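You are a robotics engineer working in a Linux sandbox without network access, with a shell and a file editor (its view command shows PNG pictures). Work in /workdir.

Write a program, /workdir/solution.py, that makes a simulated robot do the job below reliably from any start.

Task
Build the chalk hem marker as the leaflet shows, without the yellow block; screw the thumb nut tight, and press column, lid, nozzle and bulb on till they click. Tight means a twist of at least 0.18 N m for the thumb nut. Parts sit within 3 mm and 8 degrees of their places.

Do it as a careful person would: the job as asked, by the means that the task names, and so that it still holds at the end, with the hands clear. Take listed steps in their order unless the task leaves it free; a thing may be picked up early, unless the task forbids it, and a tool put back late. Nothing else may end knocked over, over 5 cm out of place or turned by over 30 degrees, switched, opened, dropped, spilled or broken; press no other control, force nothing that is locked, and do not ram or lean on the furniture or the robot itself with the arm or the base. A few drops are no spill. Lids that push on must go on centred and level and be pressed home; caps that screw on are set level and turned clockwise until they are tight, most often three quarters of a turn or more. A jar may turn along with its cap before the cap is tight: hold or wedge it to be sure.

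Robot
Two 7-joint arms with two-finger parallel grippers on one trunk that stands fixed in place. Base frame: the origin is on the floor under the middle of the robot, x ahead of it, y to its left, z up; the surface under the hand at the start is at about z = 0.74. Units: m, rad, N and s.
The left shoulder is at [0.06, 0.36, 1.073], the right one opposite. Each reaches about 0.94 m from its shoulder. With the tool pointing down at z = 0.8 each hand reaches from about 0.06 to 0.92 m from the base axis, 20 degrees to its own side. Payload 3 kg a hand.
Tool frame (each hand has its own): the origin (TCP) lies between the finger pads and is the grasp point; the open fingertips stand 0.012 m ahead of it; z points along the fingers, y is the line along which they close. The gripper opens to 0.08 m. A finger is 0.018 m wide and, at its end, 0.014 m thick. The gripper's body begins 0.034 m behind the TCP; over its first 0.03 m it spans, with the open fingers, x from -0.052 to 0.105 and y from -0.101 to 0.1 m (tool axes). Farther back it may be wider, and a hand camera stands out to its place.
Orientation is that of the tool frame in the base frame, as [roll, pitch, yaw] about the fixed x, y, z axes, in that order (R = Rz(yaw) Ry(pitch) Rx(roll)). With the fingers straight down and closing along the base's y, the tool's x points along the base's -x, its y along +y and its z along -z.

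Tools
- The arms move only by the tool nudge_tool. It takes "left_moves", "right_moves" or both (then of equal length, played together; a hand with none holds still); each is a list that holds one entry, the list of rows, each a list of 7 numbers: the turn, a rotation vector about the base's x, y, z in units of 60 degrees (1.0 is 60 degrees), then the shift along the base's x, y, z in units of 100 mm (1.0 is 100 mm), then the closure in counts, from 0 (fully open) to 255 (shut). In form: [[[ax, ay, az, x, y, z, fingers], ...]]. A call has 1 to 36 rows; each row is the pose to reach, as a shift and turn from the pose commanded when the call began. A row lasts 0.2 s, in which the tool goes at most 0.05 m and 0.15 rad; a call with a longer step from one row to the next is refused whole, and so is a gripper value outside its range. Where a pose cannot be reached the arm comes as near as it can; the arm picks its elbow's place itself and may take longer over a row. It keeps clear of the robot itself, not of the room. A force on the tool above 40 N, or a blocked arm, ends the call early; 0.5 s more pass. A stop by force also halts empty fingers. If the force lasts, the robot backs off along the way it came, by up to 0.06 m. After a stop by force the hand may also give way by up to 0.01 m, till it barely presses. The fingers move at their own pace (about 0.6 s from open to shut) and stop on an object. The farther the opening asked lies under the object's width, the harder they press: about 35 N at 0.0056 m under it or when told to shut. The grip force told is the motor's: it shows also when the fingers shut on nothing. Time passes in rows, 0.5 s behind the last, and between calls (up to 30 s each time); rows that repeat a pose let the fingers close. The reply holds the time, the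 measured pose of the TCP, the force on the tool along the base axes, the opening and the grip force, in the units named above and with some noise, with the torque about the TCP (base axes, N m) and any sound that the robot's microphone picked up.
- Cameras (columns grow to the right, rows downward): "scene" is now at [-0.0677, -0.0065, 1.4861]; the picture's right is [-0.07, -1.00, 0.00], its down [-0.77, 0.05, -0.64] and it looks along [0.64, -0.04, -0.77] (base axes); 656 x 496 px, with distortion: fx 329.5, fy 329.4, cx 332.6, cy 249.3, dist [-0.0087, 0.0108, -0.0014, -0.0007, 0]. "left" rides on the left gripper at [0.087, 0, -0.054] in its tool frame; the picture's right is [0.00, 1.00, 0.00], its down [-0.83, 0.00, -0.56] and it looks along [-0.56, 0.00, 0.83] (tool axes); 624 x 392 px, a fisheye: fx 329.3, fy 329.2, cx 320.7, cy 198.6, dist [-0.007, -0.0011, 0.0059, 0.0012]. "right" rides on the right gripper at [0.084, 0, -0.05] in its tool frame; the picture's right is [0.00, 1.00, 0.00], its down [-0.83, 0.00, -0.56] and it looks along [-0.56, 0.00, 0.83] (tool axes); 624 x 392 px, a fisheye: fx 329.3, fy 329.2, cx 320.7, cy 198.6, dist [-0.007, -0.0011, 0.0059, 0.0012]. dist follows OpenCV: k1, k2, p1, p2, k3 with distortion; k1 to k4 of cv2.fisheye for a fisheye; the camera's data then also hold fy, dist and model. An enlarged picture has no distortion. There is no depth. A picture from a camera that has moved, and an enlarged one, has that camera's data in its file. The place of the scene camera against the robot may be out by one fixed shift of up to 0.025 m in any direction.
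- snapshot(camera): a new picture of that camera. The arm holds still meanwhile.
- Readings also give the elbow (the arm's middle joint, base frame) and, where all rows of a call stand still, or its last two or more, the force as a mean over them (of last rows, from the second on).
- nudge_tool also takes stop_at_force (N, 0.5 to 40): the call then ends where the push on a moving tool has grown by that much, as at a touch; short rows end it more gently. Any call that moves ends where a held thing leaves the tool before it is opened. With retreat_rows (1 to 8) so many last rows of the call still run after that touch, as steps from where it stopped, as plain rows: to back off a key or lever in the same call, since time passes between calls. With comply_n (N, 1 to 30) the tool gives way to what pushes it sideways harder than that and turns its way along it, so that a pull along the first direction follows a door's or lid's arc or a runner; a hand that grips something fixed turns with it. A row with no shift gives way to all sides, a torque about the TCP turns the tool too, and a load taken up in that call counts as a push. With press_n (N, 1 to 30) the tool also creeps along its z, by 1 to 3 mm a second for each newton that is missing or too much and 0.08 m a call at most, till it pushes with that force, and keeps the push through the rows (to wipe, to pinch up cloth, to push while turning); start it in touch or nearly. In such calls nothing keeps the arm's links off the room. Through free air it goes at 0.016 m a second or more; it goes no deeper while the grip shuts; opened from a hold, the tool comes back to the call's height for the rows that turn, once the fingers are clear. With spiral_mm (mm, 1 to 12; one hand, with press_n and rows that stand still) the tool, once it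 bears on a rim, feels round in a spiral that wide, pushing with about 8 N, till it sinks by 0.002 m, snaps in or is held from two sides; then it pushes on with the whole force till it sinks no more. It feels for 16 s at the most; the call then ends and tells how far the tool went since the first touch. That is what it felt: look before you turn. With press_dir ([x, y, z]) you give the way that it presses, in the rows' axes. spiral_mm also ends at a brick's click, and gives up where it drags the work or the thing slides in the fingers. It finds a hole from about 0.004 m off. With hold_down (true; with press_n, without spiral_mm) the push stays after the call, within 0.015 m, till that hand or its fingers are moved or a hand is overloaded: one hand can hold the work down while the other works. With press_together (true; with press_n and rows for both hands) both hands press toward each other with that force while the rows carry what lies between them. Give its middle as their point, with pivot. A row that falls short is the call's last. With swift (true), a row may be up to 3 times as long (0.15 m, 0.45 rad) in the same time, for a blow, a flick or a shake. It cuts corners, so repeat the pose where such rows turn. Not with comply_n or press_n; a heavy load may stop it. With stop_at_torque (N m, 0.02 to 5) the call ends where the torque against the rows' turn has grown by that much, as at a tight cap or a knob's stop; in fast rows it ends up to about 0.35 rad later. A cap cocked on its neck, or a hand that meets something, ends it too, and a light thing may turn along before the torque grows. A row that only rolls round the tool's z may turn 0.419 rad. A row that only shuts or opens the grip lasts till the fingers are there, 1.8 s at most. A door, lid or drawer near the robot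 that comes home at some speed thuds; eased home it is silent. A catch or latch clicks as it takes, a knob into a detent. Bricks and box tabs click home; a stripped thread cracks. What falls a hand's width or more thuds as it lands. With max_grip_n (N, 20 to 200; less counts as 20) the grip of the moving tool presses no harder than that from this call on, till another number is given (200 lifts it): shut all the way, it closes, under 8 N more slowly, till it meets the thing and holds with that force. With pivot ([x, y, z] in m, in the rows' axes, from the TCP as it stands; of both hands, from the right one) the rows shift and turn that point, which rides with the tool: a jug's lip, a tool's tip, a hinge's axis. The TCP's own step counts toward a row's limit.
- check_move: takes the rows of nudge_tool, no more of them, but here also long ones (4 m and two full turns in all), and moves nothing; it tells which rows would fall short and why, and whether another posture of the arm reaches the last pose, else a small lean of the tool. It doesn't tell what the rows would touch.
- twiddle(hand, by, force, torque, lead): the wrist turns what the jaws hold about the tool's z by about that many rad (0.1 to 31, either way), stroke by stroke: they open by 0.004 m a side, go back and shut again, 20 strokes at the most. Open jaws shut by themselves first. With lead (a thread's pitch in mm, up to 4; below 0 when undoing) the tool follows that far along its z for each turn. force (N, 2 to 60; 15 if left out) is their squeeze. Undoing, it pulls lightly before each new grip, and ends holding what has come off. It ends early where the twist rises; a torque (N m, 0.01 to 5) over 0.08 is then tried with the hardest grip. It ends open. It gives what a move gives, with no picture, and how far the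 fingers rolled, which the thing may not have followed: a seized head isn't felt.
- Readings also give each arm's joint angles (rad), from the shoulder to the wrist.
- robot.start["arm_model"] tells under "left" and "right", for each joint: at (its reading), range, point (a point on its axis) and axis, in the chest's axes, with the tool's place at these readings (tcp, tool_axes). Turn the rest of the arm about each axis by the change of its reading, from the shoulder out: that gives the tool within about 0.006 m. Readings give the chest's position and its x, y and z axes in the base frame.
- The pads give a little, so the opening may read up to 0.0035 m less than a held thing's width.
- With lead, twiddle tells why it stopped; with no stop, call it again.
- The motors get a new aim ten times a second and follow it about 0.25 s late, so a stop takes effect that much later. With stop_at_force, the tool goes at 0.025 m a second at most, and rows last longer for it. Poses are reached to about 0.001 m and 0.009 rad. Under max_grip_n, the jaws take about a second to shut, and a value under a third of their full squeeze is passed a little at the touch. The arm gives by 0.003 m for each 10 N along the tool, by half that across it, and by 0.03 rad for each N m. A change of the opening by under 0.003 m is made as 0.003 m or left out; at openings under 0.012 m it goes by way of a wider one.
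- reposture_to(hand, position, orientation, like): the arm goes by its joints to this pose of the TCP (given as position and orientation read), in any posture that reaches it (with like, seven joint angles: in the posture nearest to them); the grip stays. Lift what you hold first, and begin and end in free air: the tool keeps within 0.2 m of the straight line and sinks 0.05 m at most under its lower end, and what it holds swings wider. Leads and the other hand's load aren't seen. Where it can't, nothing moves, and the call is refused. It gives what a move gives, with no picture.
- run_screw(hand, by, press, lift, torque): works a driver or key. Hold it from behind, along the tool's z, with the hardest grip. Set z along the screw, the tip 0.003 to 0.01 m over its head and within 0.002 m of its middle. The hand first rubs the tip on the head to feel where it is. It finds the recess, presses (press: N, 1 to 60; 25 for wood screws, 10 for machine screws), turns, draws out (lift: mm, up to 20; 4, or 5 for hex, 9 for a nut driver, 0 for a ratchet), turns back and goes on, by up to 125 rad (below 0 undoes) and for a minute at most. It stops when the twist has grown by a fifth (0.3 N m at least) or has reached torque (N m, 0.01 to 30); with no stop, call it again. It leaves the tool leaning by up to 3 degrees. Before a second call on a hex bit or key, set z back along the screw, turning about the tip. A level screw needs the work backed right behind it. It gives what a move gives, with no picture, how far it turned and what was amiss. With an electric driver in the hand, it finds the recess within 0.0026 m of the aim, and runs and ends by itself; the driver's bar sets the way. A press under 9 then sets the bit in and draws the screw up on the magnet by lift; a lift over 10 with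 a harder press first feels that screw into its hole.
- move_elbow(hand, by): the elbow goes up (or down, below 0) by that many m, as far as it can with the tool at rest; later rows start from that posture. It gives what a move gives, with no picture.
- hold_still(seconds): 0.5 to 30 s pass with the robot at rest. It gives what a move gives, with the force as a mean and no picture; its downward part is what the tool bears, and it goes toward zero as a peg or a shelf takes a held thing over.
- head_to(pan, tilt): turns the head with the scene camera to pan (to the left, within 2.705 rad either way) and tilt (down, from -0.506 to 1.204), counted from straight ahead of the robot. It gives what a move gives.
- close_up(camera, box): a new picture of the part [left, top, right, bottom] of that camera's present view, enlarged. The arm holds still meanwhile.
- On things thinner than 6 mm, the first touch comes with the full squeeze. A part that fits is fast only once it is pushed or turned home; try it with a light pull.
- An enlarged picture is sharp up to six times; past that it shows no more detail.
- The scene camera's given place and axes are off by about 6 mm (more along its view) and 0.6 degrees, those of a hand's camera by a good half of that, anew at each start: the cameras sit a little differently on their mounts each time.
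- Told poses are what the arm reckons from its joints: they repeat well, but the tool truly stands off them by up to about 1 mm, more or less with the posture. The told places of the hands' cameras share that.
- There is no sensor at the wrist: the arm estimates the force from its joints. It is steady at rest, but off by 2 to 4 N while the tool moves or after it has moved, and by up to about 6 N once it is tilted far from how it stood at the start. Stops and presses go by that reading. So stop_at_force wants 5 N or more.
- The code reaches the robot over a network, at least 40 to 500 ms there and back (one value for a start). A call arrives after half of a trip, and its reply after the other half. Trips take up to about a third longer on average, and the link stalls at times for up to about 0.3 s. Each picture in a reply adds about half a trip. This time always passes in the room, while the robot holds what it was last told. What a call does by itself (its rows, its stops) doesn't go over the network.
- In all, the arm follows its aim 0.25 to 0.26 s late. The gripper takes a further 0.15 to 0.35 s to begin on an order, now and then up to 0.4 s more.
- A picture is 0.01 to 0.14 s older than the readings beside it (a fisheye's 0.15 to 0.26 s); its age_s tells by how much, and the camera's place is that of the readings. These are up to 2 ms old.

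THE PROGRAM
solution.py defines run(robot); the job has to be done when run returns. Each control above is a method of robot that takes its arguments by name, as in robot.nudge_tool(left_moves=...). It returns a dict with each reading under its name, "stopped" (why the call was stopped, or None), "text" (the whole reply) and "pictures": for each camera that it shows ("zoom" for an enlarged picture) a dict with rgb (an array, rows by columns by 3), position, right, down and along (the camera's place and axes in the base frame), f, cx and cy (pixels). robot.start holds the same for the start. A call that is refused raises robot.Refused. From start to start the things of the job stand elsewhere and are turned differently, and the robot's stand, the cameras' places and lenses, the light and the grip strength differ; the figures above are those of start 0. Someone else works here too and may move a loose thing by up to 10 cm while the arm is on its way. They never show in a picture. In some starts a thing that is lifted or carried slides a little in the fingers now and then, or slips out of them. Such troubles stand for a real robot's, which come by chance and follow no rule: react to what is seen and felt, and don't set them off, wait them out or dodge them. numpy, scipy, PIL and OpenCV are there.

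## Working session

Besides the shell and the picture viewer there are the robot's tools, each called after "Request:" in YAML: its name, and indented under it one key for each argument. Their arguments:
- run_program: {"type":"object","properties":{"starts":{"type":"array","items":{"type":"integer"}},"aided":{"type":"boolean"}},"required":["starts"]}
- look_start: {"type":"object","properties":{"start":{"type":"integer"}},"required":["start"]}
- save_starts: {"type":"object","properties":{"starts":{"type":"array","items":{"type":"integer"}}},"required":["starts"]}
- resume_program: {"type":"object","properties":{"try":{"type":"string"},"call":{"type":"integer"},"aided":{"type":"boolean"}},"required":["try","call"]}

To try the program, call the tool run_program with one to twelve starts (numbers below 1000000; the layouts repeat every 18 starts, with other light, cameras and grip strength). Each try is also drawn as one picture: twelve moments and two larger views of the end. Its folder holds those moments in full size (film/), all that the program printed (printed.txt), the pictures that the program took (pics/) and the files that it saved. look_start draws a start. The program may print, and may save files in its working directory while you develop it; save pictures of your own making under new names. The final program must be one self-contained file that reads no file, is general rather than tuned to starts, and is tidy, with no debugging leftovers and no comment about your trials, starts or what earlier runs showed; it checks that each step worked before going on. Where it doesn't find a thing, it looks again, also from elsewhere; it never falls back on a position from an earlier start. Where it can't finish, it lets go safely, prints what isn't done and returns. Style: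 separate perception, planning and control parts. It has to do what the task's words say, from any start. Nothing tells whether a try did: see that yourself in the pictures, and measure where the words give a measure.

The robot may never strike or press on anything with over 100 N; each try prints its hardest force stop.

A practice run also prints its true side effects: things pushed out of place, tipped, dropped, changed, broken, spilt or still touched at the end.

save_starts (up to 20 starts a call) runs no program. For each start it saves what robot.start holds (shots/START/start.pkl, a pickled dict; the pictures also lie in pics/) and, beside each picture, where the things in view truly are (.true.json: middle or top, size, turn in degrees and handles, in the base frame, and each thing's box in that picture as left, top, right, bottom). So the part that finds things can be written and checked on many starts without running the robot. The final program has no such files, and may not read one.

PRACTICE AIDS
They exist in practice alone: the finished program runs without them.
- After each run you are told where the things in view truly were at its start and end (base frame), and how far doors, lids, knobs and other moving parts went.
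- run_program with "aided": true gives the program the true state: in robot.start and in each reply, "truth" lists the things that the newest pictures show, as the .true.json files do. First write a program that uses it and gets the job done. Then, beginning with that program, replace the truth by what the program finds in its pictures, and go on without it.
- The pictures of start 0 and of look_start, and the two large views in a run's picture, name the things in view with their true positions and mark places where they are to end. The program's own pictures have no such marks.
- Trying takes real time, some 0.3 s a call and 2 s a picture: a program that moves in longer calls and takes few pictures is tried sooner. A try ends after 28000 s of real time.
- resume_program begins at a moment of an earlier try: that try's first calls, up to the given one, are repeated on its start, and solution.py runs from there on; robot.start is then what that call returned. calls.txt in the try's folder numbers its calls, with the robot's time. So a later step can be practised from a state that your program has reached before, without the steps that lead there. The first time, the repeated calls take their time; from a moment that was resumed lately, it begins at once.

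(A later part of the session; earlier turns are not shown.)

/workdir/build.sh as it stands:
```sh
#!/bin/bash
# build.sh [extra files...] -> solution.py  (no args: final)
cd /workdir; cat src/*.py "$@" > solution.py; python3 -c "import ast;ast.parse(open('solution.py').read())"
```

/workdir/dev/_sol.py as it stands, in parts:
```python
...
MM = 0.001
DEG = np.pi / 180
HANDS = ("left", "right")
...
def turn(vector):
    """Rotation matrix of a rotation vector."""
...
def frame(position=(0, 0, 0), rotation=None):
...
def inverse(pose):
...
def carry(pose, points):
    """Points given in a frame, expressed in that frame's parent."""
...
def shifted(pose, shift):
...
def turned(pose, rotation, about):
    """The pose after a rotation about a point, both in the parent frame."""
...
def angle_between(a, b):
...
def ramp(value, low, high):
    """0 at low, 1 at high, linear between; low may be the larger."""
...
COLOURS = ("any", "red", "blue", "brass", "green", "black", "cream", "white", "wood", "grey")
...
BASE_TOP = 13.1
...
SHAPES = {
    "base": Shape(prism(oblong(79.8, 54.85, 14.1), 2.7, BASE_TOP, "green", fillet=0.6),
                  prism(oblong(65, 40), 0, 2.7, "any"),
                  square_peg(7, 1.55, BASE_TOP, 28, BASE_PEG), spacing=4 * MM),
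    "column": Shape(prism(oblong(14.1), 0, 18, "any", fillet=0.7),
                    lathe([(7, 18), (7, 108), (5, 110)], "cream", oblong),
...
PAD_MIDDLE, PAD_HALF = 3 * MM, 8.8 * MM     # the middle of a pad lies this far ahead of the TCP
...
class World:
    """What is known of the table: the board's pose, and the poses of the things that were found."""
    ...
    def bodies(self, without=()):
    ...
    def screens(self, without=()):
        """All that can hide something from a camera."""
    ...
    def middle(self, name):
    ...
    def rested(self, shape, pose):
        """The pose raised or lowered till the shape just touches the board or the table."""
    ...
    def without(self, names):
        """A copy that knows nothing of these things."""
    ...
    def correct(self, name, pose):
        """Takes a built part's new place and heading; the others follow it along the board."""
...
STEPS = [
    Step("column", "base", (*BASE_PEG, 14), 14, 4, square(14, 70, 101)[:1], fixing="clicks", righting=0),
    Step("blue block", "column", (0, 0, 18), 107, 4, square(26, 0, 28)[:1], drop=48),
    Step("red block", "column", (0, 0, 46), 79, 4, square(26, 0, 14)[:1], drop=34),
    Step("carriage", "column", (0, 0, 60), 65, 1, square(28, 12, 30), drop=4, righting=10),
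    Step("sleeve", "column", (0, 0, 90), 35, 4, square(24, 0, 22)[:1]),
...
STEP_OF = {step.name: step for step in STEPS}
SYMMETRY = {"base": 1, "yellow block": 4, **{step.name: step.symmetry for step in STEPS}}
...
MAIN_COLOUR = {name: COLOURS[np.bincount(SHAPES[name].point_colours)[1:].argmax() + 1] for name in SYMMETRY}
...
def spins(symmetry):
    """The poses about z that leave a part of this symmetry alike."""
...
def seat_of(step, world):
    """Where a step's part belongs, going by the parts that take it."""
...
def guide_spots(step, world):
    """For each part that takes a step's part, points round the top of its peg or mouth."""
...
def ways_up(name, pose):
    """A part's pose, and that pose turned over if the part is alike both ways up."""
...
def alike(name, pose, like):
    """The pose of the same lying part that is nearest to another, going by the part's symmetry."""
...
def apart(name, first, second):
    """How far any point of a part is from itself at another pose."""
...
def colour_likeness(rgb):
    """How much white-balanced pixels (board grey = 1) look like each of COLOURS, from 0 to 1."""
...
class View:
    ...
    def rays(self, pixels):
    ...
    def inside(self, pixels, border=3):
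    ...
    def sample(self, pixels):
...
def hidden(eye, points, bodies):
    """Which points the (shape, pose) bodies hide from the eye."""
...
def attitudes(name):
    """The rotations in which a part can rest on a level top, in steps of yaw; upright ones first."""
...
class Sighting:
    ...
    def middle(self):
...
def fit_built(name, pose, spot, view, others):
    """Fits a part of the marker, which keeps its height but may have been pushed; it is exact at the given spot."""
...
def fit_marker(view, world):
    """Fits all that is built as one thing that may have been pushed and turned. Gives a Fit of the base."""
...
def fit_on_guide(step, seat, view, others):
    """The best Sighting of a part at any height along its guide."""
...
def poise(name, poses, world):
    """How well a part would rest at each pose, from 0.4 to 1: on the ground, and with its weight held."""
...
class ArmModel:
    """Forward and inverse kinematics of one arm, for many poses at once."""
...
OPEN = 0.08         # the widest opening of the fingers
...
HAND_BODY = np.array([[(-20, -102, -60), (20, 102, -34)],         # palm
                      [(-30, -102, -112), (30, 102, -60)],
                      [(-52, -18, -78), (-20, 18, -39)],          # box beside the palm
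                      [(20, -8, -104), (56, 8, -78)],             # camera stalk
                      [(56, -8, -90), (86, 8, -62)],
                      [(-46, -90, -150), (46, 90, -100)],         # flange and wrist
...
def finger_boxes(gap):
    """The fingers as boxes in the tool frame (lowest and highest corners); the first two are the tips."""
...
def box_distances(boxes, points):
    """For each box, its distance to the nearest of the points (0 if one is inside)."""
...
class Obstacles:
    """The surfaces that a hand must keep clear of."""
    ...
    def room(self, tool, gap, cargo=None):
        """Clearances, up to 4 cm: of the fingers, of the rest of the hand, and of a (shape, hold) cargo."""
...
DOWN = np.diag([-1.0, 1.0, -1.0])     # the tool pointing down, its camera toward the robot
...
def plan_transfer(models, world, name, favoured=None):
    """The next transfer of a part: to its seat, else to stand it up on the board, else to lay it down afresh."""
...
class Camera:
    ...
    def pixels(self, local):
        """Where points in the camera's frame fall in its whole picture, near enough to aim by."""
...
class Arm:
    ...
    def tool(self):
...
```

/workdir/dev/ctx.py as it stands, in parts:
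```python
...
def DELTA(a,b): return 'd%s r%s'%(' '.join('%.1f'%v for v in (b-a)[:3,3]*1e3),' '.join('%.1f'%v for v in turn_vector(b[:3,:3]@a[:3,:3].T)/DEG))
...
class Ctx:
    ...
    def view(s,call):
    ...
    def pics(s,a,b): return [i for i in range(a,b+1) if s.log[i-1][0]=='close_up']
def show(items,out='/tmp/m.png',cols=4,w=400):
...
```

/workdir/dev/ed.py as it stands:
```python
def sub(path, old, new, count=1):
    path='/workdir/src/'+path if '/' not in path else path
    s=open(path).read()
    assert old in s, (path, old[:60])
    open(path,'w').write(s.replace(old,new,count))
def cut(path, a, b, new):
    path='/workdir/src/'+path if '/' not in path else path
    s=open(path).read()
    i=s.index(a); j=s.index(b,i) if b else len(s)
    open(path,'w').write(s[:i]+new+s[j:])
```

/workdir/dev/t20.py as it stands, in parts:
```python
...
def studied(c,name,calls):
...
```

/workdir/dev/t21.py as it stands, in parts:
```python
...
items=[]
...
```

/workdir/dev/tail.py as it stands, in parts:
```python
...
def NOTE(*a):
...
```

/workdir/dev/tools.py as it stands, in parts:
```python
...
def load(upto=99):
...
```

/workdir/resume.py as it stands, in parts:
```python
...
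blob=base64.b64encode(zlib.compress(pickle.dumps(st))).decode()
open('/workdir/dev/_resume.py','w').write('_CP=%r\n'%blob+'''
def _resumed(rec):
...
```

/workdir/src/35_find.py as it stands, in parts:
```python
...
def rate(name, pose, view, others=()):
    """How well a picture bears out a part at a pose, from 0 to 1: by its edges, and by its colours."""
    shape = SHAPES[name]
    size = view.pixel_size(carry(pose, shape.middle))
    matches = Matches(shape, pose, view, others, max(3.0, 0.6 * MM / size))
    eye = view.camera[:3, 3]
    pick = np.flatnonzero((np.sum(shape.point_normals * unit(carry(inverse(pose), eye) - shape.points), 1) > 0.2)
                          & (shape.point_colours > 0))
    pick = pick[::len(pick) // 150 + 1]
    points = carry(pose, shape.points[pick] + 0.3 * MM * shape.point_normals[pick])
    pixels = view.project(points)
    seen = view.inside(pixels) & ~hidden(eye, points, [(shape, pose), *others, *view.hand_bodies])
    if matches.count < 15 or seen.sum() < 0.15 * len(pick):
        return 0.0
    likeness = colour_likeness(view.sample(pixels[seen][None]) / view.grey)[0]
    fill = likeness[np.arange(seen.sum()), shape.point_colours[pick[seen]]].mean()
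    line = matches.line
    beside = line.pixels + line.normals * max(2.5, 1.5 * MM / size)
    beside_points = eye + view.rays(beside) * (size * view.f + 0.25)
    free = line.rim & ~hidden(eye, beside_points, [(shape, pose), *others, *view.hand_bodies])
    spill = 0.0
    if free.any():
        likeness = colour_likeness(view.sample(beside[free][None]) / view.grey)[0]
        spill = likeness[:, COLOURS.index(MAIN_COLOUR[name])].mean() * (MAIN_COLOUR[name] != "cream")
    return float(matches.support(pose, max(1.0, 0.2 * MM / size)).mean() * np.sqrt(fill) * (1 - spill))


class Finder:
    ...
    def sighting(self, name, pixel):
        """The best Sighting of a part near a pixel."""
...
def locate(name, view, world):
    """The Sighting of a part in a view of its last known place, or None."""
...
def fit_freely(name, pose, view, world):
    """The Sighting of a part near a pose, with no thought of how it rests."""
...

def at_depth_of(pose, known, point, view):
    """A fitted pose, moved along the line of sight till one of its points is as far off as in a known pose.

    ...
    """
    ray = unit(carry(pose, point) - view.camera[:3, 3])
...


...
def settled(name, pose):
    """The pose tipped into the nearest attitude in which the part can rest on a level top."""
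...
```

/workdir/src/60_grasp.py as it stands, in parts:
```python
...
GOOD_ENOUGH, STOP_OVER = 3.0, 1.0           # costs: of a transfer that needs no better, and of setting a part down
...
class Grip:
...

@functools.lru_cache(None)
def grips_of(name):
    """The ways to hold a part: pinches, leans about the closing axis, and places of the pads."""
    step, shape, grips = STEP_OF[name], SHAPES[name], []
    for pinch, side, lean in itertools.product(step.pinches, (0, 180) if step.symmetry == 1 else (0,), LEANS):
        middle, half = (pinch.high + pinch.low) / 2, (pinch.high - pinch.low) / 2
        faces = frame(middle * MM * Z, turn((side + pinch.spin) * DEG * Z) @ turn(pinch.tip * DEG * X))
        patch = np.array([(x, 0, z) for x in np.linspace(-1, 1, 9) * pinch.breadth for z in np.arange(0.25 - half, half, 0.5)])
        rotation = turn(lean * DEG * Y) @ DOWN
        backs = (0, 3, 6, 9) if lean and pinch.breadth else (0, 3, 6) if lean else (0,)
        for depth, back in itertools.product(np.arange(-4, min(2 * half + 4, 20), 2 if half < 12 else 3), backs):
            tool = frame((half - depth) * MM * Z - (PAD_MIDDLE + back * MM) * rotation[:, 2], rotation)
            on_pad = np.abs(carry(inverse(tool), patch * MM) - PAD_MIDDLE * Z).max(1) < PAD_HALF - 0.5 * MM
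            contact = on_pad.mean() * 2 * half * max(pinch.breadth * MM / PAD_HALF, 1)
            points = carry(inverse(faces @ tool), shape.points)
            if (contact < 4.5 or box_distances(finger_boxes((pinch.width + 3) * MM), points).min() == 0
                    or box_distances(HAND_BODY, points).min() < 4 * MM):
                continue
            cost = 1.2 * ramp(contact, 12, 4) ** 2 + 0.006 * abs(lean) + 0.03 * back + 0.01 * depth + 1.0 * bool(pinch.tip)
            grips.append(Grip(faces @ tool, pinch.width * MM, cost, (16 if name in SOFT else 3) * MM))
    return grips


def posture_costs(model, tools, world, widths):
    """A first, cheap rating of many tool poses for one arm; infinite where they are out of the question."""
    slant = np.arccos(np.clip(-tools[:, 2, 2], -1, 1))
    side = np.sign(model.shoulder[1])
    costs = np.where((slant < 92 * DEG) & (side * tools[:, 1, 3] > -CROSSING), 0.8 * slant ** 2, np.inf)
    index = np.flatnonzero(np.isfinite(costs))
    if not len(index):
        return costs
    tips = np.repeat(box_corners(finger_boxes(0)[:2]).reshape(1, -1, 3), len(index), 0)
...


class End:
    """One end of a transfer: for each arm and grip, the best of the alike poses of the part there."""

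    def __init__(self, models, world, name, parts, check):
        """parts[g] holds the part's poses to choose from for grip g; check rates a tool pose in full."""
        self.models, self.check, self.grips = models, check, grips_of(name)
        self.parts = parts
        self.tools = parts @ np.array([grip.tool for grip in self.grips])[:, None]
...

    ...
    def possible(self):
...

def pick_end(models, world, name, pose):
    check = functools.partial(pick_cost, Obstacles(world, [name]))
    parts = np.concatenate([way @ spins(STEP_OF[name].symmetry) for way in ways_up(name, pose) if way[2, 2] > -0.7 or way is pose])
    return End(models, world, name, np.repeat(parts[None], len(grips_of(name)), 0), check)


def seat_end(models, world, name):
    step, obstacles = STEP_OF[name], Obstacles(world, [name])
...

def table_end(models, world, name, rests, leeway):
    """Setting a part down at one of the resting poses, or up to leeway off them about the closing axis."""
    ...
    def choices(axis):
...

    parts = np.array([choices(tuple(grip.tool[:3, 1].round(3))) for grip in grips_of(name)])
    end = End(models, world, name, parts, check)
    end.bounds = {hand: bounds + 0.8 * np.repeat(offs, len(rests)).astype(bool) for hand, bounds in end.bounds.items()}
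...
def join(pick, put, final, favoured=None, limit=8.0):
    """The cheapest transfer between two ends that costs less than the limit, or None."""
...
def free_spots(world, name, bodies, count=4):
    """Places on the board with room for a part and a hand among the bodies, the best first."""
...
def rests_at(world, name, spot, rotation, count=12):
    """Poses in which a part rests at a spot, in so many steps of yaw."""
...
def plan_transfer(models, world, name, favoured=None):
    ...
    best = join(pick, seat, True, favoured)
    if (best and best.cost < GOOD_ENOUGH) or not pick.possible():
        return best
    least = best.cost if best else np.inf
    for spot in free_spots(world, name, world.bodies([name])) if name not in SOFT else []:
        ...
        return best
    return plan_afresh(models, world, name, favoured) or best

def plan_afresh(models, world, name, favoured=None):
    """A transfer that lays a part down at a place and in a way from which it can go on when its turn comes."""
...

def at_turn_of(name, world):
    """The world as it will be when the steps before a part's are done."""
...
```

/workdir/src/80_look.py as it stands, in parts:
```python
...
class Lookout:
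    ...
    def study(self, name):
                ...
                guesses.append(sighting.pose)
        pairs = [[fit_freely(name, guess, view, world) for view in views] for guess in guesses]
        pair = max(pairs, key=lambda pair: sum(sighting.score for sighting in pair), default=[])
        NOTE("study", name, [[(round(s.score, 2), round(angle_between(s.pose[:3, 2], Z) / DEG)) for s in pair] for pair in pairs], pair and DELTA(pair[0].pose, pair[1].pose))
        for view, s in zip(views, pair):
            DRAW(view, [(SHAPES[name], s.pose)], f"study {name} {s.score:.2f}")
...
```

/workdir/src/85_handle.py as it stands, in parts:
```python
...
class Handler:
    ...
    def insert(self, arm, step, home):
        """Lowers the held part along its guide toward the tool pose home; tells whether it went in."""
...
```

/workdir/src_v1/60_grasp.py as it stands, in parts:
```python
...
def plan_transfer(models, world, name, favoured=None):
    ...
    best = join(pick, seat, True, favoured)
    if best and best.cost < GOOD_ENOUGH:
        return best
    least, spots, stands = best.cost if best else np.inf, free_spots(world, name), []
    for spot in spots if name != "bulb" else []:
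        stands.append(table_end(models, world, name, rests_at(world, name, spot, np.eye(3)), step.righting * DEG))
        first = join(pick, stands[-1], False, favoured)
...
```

```bash
cd /workdir; export OMP_NUM_THREADS=1 OPENBLAS_NUM_THREADS=1; cat > /tmp/e3.py <<'EOF'
import sys; sys.path.insert(0,'/workdir/dev')
from ed import *
cut('35_find.py','    likeness = colour_likeness(view.sample(pixels[seen][None]) / view.grey)[0]\n    fill','    return float(matches.support','''    inside = view.sample(pixels[seen][None]) / view.grey
    fill = colour_likeness(inside)[0, np.arange(seen.sum()), shape.point_colours[pick[seen]]].mean()
    line = matches.line
    beside = line.pixels + line.normals * max(2.5, 1.5 * MM / size)
    beside_points = eye + view.rays(beside) * (size * view.f + 0.25)
    free = line.rim & ~hidden(eye, beside_points, [(shape, pose), *others, *view.hand_bodies])
    spill = 0.0
    if free.any() and MAIN_COLOUR[name] != "cream":
        outside = view.sample(beside[free][None]) / view.grey
        no_shadow = ramp(outside.max(2) / np.median(inside.max(2)).clip(0.05), 1.6, 1.2) if MAIN_COLOUR[name] == "black" else 1
        spill = np.mean(colour_likeness(outside)[..., COLOURS.index(MAIN_COLOUR[name])] * no_shadow)
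''')
# look-alikes
sub('35_find.py','def at_depth_of(','''@functools.lru_cache(None)
def lookalikes(name):
    """Quarter turns of a part, in its own frame, after which it fills much the same room though it lies otherwise."""
    shape, found = SHAPES[name], [np.eye(4)]
    tree = cKDTree(shape.points)
    for rotation in Rotation.create_group("O").as_matrix():
        motion = turned(np.eye(4), rotation, shape.points.mean(0))
        if np.mean(tree.query(carry(motion, shape.points))[0] < 5 * MM) > 0.75 \\
                and all(apart(name, motion, other) > 3 * MM for other in found):
            found.append(motion)
    return found


def fit_in_both(name, guesses, views, world):
    """The Sightings of a part in two views, from the guess or its lookalike that suits both best."""
    def pair_from(pose):
        return [fit_freely(name, pose, view, world) for view in views]

    def merit(pair):
        return sum(sighting.score for sighting in pair)

    best = max(map(pair_from, guesses), key=merit)
    if merit(best) < 1.6:
        start = max(best, key=lambda sighting: sighting.score).pose
        rivals = [pair_from(start @ motion) for motion in lookalikes(name)]
        rivals = [pair_from(max(pair, key=lambda sighting: sighting.score).pose) for pair in rivals]
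        best = max([best] + rivals, key=lambda pair: merit(pair) + 0.1 * (pair is best))
    return best


def at_depth_of(''')
cut('80_look.py','        pairs = [[fit_freely','        for view, s in zip(views, pair)','''        pair = fit_in_both(name, guesses, views, world) if guesses else []
        NOTE("study", name, [(round(s.score, 2), round(angle_between(s.pose[:3, 2], Z) / DEG)) for s in pair], pair and DELTA(pair[0].pose, pair[1].pose))
''')
# rough grips
sub('60_grasp.py','''            points = carry(inverse(faces @ tool), shape.points)
            if (contact < 4.5 or box_distances(finger_boxes((pinch.width + 3) * MM), points).min() == 0
                    or box_distances(HAND_BODY, points).min() < 4 * MM):
                continue
''','''            if contact < 4.5 or not fits_the_hand(carry(inverse(faces @ tool), shape.points), pinch.width * MM):
                continue
''')
sub('60_grasp.py','''@functools.lru_cache(None)
def grips_of''','''def fits_the_hand(points, width):
    """Whether a part, given by its points in the tool's frame, is clear of the palm and the nearly shut fingers."""
    return (box_distances(finger_boxes(width + 3 * MM), points).min() > 0
            and box_distances(HAND_BODY, points).min() > 4 * MM)


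@functools.lru_cache(None)
def grips_of''')
sub('60_grasp.py','''def posture_costs(''','''def pinch_at(points, normals, spot):
    """Where pads that close along y at a spot (x, z) meet a part, if they meet it squarely enough; else None."""
    covered = np.abs(points[:, ::2] - spot).max(1) < PAD_HALF - 1.5 * MM
    points, normals = points[covered], normals[covered]
    if len(points) < 12:
        return None
    low, high = points[:, 1].min(), points[:, 1].max()
    sides = [points[(np.abs(points[:, 1] - end) < 1 * MM) & (sign * normals[:, 1] > 0.82), ::2]
             for sign, end in ((-1, low), (1, high))]
    if high - low > OPEN - 0.012 or not min(map(len, sides)):
        return None
    return (low, high) if np.linalg.norm(sides[0][:, None] - sides[1], axis=2).min() < 0.25 * (high - low) else None


def rough_grips(name, pose):
    """Grips that do to lift a part as it lies: on any two places of it that face each other."""
    shape, grips = SHAPES[name], []
    centre = shape.points.mean(0)
    spots = np.array(list(itertools.product((0, -8, 8, -18, 18), (0, -3, -6, -9)))) * MM
    for yaw, tip, lean in itertools.product(range(0, 360, 15), range(-30, 31, 15), range(-60, 61, 15)):
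        rotation = pose[:3, :3].T @ Rotation.from_euler("ZXY", (yaw, tip, lean), degrees=True).as_matrix() @ DOWN
        points, normals = (shape.points - centre) @ rotation, shape.point_normals @ rotation
        for spot in spots:
            ends = pinch_at(points, normals, spot)
            if ends:
                tcp, width = np.array([spot[0], np.mean(ends), spot[1] - PAD_MIDDLE]), ends[1] - ends[0]
                if fits_the_hand(points - tcp, width):
                    cost = 0.01 * abs(tip) + 40 * np.linalg.norm(spot)
                    grips.append(Grip(frame(centre + rotation @ tcp, rotation), width, cost, 0.5 * width))
    return grips


def posture_costs(''')
sub('60_grasp.py','''    def __init__(self, models, world, name, parts, check):''','''    def __init__(self, models, world, grips, parts, check):''')
sub('60_grasp.py','self.models, self.check, self.grips = models, check, grips_of(name)\n        self.parts = parts','self.models, self.check, self.grips, self.parts = models, check, grips, parts')
cut('60_grasp.py','def pick_end(','def seat_end(','''def pick_end(models, world, name, pose, grips=None):
    """Taking a part at a pose: by the given grips, or by its usual ones from any side that is alike."""
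    ways = [way for way in ways_up(name, pose) if way[2, 2] > -0.7 or way is pose]
    parts = pose[None] if grips else np.concatenate([way @ spins(STEP_OF[name].symmetry) for way in ways])
    grips = grips or grips_of(name)
    return End(models, world, grips, np.repeat(parts[None], len(grips), 0), functools.partial(pick_cost, Obstacles(world, [name])))


''')
sub('60_grasp.py','return End(models, world, name, np.repeat(parts[None], len(grips_of(name)), 0), check)','return End(models, world, grips_of(name), np.repeat(parts[None], len(grips_of(name)), 0), check)')
sub('60_grasp.py','def table_end(models, world, name, rests, leeway):','def table_end(models, world, name, rests, leeway, grips=None):')
sub('60_grasp.py','''    parts = np.array([choices(tuple(grip.tool[:3, 1].round(3))) for grip in grips_of(name)])
    end = End(models, world, name, parts, check)''','''    grips = grips or grips_of(name)
    end = End(models, world, grips, np.array([choices(tuple(grip.tool[:3, 1].round(3))) for grip in grips]), check)''')
sub('60_grasp.py','''    if (best and best.cost < GOOD_ENOUGH) or not pick.possible():
        return best
''','''    if best and best.cost < GOOD_ENOUGH:
        return best
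    if not pick.possible():
        return best or plan_rescue(models, world, name, favoured)
''')
sub('60_grasp.py','return plan_afresh(models, world, name, favoured) or best','return plan_afresh(models, world, name, favoured) or best or plan_rescue(models, world, name, favoured)')
sub('60_grasp.py','''def at_turn_of(''','''def plan_rescue(models, world, name, favoured=None):
    """A transfer by a rough grip, which only gets a part out into the open."""
    pose = world.poses[name]
    grips = rough_grips(name, pose)
    if grips:
        pick = pick_end(models, world, name, pose, grips)
        ways = [(grip.cost + way[0], g) for g, grip in enumerate(grips) for hand in HANDS
                for way in [pick.best(hand, g, 6.0)] if way]
        grips = [grips[g] for _, g in sorted(ways)[:30]]
    for spot in free_spots(world, name, world.bodies([name])) if grips else []:
        put = table_end(models, world, name, rests_at(world, name, spot, settled(name, pose)[:3, :3]), 0, grips)
        transfer = join(pick_end(models, world, name, pose, grips), put, False, favoured, 12.0)
        if transfer:
            return transfer
    return None


def at_turn_of(''')
EOF
python3 /tmp/e3.py; cd dev; cat > t22.py <<'EOF'
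from t20 import *
print({n:len(lookalikes(n)) for n in SYMMETRY if n not in ('base',)})
c=Ctx('019_start25','pipe'); w=c.world
for a,b in ((280,284),(295,299),(311,315),(328,332)):
    vs=[c.view(k) for k in c.pics(a,b)]; gs=[s.pose for v in vs for s in [locate('pipe',v,w)] if s]; t0=time.time()
    print([(round(s.score,2),round(angle_between(s.pose[:3,2],Z)/DEG)) for s in fit_in_both('pipe',gs,vs,w)],'%.1fs'%(time.time()-t0))
for run,name,a,b in (('019_start23','pipe',297,300),('019_start24','bulb',346,350)):
    c=Ctx(run,name); c.world.doubtful.add(name); studied(c,name,c.pics(a,b)); t0=time.time()
    g=rough_grips(name,c.world.poses[name]); t1=time.time()
    t=plan_rescue(c.models,c.world,name)
    print(run,len(g),'%.1f %.1fs'%(t1-t0,time.time()-t1),t and (t.hand,round(t.cost,1),'w',round(t.grip.width*1e3),'open',round(t.opening*1e3),'tool z',t.pick[:3,2].round(2),'y',t.pick[:3,1].round(2),'y in part',t.grip.tool[:3,1].round(2),(t.grip.tool[:3,3]*1e3).round(),np.round(Obstacles(c.world,[name]).room(t.pick,t.opening),4)))
EOF
python3 t22.py
```

```text
{'yellow block': 3, 'column': 1, 'blue block': 3, 'red block': 1, 'carriage': 1, 'sleeve': 3, 'nut': 1, 'jar': 2, 'sieve': 6, 'lid': 2, 'nozzle': 2, 'pipe': 4, 'bulb': 1}
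[(0.9, 23), (0.76, 24)] 0.9s
[(0.92, 23), (0.88, 23)] 0.9s
[(0.9, 23), (0.89, 23)] 1.0s
[(0.89, 23), (0.89, 23)] 1.0s
019_start23 3348 1.4 2.2s ('right', 1.8, 'w', 53, 'open', 69, 'tool z', array([ 0.25,  0.07, -0.97]), 'y', array([-0.26,  0.97,  0.  ]), 'y in part', array([ 0.  ,  0.94, -0.35]), array([-12.,  -1.,  10.]), array([0.0021, 0.0033, 0.04  ]))
019_start24 12288 5.2 15.6s ('right', 1.2, 'w', 43, 'open', 59, 'tool z', array([ 0.13,  0.22, -0.97]), 'y', array([0.48, 0.84, 0.26]), 'y in part', array([ 0.  ,  0.47, -0.88]), array([-11.,   7.,  38.]), array([0.0047, 0.0094, 0.04  ]))
```

```bash
cd /workdir; export OMP_NUM_THREADS=1 OPENBLAS_NUM_THREADS=1; cat > /tmp/e4.py <<'EOF'
import sys; sys.path.insert(0,'/workdir/dev')
from ed import *
cut('60_grasp.py','def pinch_at(','def posture_costs(','''def pinch_at(points, normals, spot):
    """The two y at which pads that close along y at a spot (x, z) meet a part, and how askew (rad) they do; or None."""
    covered = np.abs(points[:, ::2] - spot).max(1) < PAD_HALF - 1.5 * MM
    if covered.sum() < 12:
        return None
    points, normals = points[covered], normals[covered]
    low, high = points[:, 1].min(), points[:, 1].max()
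    near, far = points[:, 1] < low + 0.7 * MM, points[:, 1] > high - 0.7 * MM
    offset = np.linalg.norm(points[near, None, ::2] - points[far, ::2], axis=2).min()
    facing = np.clip(min(-normals[near, 1].min(), normals[far, 1].max()), -1, 1)
    askew = max(np.arccos(facing), 2 * np.arctan2(offset, high - low))
    return (low, high, askew) if askew < 33 * DEG and high - low < OPEN - 0.012 else None


def rough_grips(name, pose):
    """Grips that do to lift a part as it lies: on any two places of it that face each other."""
    shape, grips = SHAPES[name], []
    centre = shape.points.mean(0)
    spots = np.array(list(itertools.product((0, -8, 8, -18, 18), (0, -3, -6, -9)))) * MM
    for angles in itertools.product(range(0, 360, 12), range(-30, 31, 15), range(-60, 61, 15)):
        rotation = pose[:3, :3].T @ Rotation.from_euler("ZXY", angles, degrees=True).as_matrix() @ DOWN
        points, normals = (shape.points - centre) @ rotation, shape.point_normals @ rotation
        for spot in spots:
            if pinch := pinch_at(points, normals, spot):
                low, high, askew = pinch
                tcp, width = np.array([spot[0], (low + high) / 2, spot[1] - PAD_MIDDLE]), high - low
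                if fits_the_hand(points - tcp, width):
                    cost = 4 * askew + 40 * np.linalg.norm(spot)
                    grips.append(Grip(frame(centre + rotation @ tcp, rotation), width, cost, 0.5 * width))
    return grips


''')
EOF
python3 /tmp/e4.py; cd dev; cat > t23.py <<'EOF'
"""coverage: parts dropped at awkward places"""
from logs import *
S=load(60)
from _sol import *
from multiprocessing import Pool
np.set_printoptions(linewidth=200,legacy='1.25',suppress=True)
W=pickle.load(open('worlds.pkl','rb'))
def setup(n,name):
    st=pickle.load(open('/workdir/shots/%d/start.pkl'%n,'rb'))
    models={h:ArmModel(st['arm_model'][h],np.array(st['chest position'])) for h in HANDS}
    w=World(W[n][0]); w.poses.update(W[n][1])
    for step in STEPS:
        if step.name==name: break
        w.poses[step.name]=seat_of(step,w); w.built.append(step.name)
    return models,w
def place(seed):
    r=np.random.default_rng(seed); n=int(r.integers(18)); name=r.choice(['bulb','bulb','pipe','pipe','nozzle','nozzle','sieve','lid','jar','nut','sleeve','red block','blue block','column'])
    name=str(name); models,w=setup(n,name); kind=['leaflet','marker','deck'][seed%3]; sh=SHAPES[name]
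    A=attitudes(name); others=Obstacles(w,[name]); tree=cKDTree(np.concatenate([carry(p,s.points) for s,p in w.bodies([name])]))
    for _ in range(4000):
        R=turn(r.uniform(0,6.3)*Z)@A[r.integers(len(A))]
        if kind=='leaflet': spot=carry(w.poses['leaflet'],(r.uniform(-.05,0),r.uniform(-.22,.22),0))
        else: spot=carry(w.poses['base'],(r.uniform(-.12,.12),r.uniform(-.1,.1),0))
        P=w.rested(sh,frame(spot-R@sh.middle,R))
        if kind=='deck':
            if np.any(np.abs(carry(inverse(w.poses['base']),spot)[:2])>(.065,.04)): continue
            P=shifted(P,(BASE_TOP*MM+0.0012)*Z)
        elif np.all(np.abs(carry(inverse(w.poses['base']),spot)[:2])<(.08,.055)): continue
        d=tree.query(carry(P,sh.points))[0].min()
        if kind=='deck':
            t2=cKDTree(np.concatenate([carry(p,s.points) for s,p in w.bodies([name,'base'])])); 
            if t2.query(carry(P,sh.points))[0].min()<0.003: continue
            P=shifted(P,-0.0012*Z)
        elif not 0.003<d<0.010: continue
        if poise(name,[P],w)[0]>0.95: w.poses[name]=P; return n,name,kind,models,w
    return n,name,kind,None,None
def job(seed):
    n,name,kind,models,w=place(seed)
    if w is None: return None
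    t0=time.time(); chain=[]; mid=w.middle(name).round(2); up=w.poses[name][2,2].round(1)
    for k in range(4):
        t=plan_transfer(models,w,name)
        if not t: chain.append('NONE'); break
        chain.append(('rough' if t.grip.give>0.003 and t.grip.give==0.5*t.grip.width else 'final' if t.final else 'put')+'%.1f'%t.cost)
        if t.final: break
        w.poses[name]=w.rested(SHAPES[name],settled(name,t.goal))
    return '%d L%d %s %s %s up%s %s %.0fs'%(seed,n,name,kind,mid,up,' '.join(chain),time.time()-t0)
if __name__=='__main__':
    with Pool(2) as p:
        for r in p.imap_unordered(job,[int(a) for a in sys.argv[2:]] if sys.argv[1]=='l' else range(int(sys.argv[1]),int(sys.argv[2]))):
            if r: print(r,flush=True)
EOF
python3 t22.py | tail -2; timeout 500 python3 t23.py 0 90 > /tmp/cov.txt; wc -l /tmp/cov.txt; grep -c "final" /tmp/cov.txt; grep -v "up[-0-9.]* final" /tmp/cov.txt | grep "NONE\|rough"
```

```text
019_start23 3936 1.8 2.7s ('right', 2.2, 'w', 54, 'open', 70, 'tool z', array([ 0.25, -0.05, -0.97]), 'y', array([0.21, 0.98, 0.  ]), 'y in part', array([0.  , 0.99, 0.12]), array([-12.,   1.,  10.]), array([0.0028, 0.0073, 0.04  ]))
019_start24 14966 6.5 19.4s ('right', 2.6, 'w', 57, 'open', 73, 'tool z', array([ 0.24, -0.11, -0.97]), 'y', array([0.41, 0.91, 0.  ]), 'y in part', array([-0.02,  0.21, -0.98]), array([-12.,   4.,  29.]), array([0.0039, 0.0166, 0.04  ]))
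25 /tmp/cov.txt
22
0 L15 jar leaflet [0.76 0.03 0.76] up0.0 rough0.6 final1.9 57s
2 L15 pipe deck [ 0.53 -0.09  0.79] up0.5 NONE 66s
6 L8 lid leaflet [0.81 0.13 0.76] up-0.0 rough2.7 final2.2 20s
7 L17 jar marker [ 0.5  -0.1   0.76] up0.0 rough1.0 final1.9 90s
9 L7 blue block leaflet [0.81 0.03 0.75] up0.0 rough2.3 final2.0 16s
14 L2 red block deck [ 0.62 -0.14  0.78] up0.0 rough2.4 final2.2 63s
15 L16 nut leaflet [ 0.94 -0.23  0.75] up0.0 rough3.7 final1.9 7s
18 L16 nozzle leaflet [ 0.88 -0.09  0.76] up-1.0 NONE 7s
20 L16 pipe deck [ 0.71 -0.06  0.79] up0.0 rough3.8 final2.4 52s
24 L6 nozzle leaflet [ 0.87 -0.04  0.75] up-0.5 NONE 3s
```

```bash
cd /workdir; export OMP_NUM_THREADS=1 OPENBLAS_NUM_THREADS=1; ./build.sh dev/tail.py; python3 dev/undefined.py; cd dev; cat > t24.py <<'EOF'
from ctx import *
c=Ctx('019_start32','carriage'); w=c.world; st=STEP_OF['carriage']; items=[]
v=c.view(133); spot=np.concatenate(list(guide_spots(st,w).values())).mean(0); t0=time.time()
g=fit_built('column',w.poses['column'],spot,v,w.screens(['column'])); print('guide',round(g.support,2),DELTA(w.poses['column'],g.pose),'%.1fs'%(time.time()-t0))
items.append((v,[(SHAPES['column'],g.pose)],'guide'))
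w.poses.pop('carriage')
for call in (140,150):
    v=c.view(call); t0=time.time(); w2=w.without([]); f=fit_marker(v,w2); print(call,'marker',round(f.support,2),f.count,DELTA(w.poses['base'],f.pose),'%.1fs'%(time.time()-t0))
    w2.correct('base',f.pose); s=fit_on_guide(st,seat_of(st,w2),v,w2.screens()); print('   on guide',round(s.score,2),DELTA(seat_of(st,w2),s.pose))
    items.append((v,[(SHAPES[n],w2.poses[n]) for n in w2.built]+[(SHAPES['carriage'],s.pose)],str(call)))
# perturbed, late stage
c=Ctx('019_start33','bulb'); w=c.world
calls=[int(l.split(']')[0][1:]) for l in c.notes if 'seated pipe' in l or 'seated lid' in l or 'seated nozzle' in l]
r=np.random.default_rng(0)
for call in calls[-3:]:
    v=c.view(call); ref=fit_marker(v,w); out=[]
    for k in range(5):
        w2=w.without([]); w2.correct('base',w.poses['base']@frame(np.r_[r.normal(0,.004,2),0],turn(r.normal(0,5)*DEG*Z)))
        f=fit_marker(v,w2); out.append('%.2f/%.1f'%(f.support,apart('base',f.pose,ref.pose)*1e3))
    print(call,round(ref.support,2),out)
show(items,cols=3)
EOF
python3 t24.py
```

```text
undefined REC in NOTE
undefined REC in DRAW
undefined REC in _do_marked
unused ['SOUND', '_RESUME_HOOK', '_tb', 'side']
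unused methods ['_RESUME_HOOK']
unknown attrs []
guide 0.97 d-3.0 0.5 0.0 r0.0 0.0 0.8 0.1s
140 marker 0.67 212 d-3.6 0.1 -0.4 r-0.2 -0.1 0.8 0.1s
   on guide 0.71 d-0.3 -0.2 -0.6 r-1.9 -0.2 0.0
150 marker 0.61 218 d-3.8 -0.1 -0.3 r-0.1 -0.1 0.8 0.1s
   on guide 0.73 d-0.2 -0.4 -0.8 r-1.7 -0.3 0.2
386 0.6 ['0.60/0.0', '0.59/0.1', '0.59/0.1', '0.60/0.0', '0.60/0.0']
387 0.6 ['0.61/0.1', '0.56/0.2', '0.58/0.2', '0.56/0.2', '0.60/0.0']
391 0.6 ['0.60/0.2', '0.60/0.3', '0.60/0.1', '0.39/4.0', '0.58/1.2']
```

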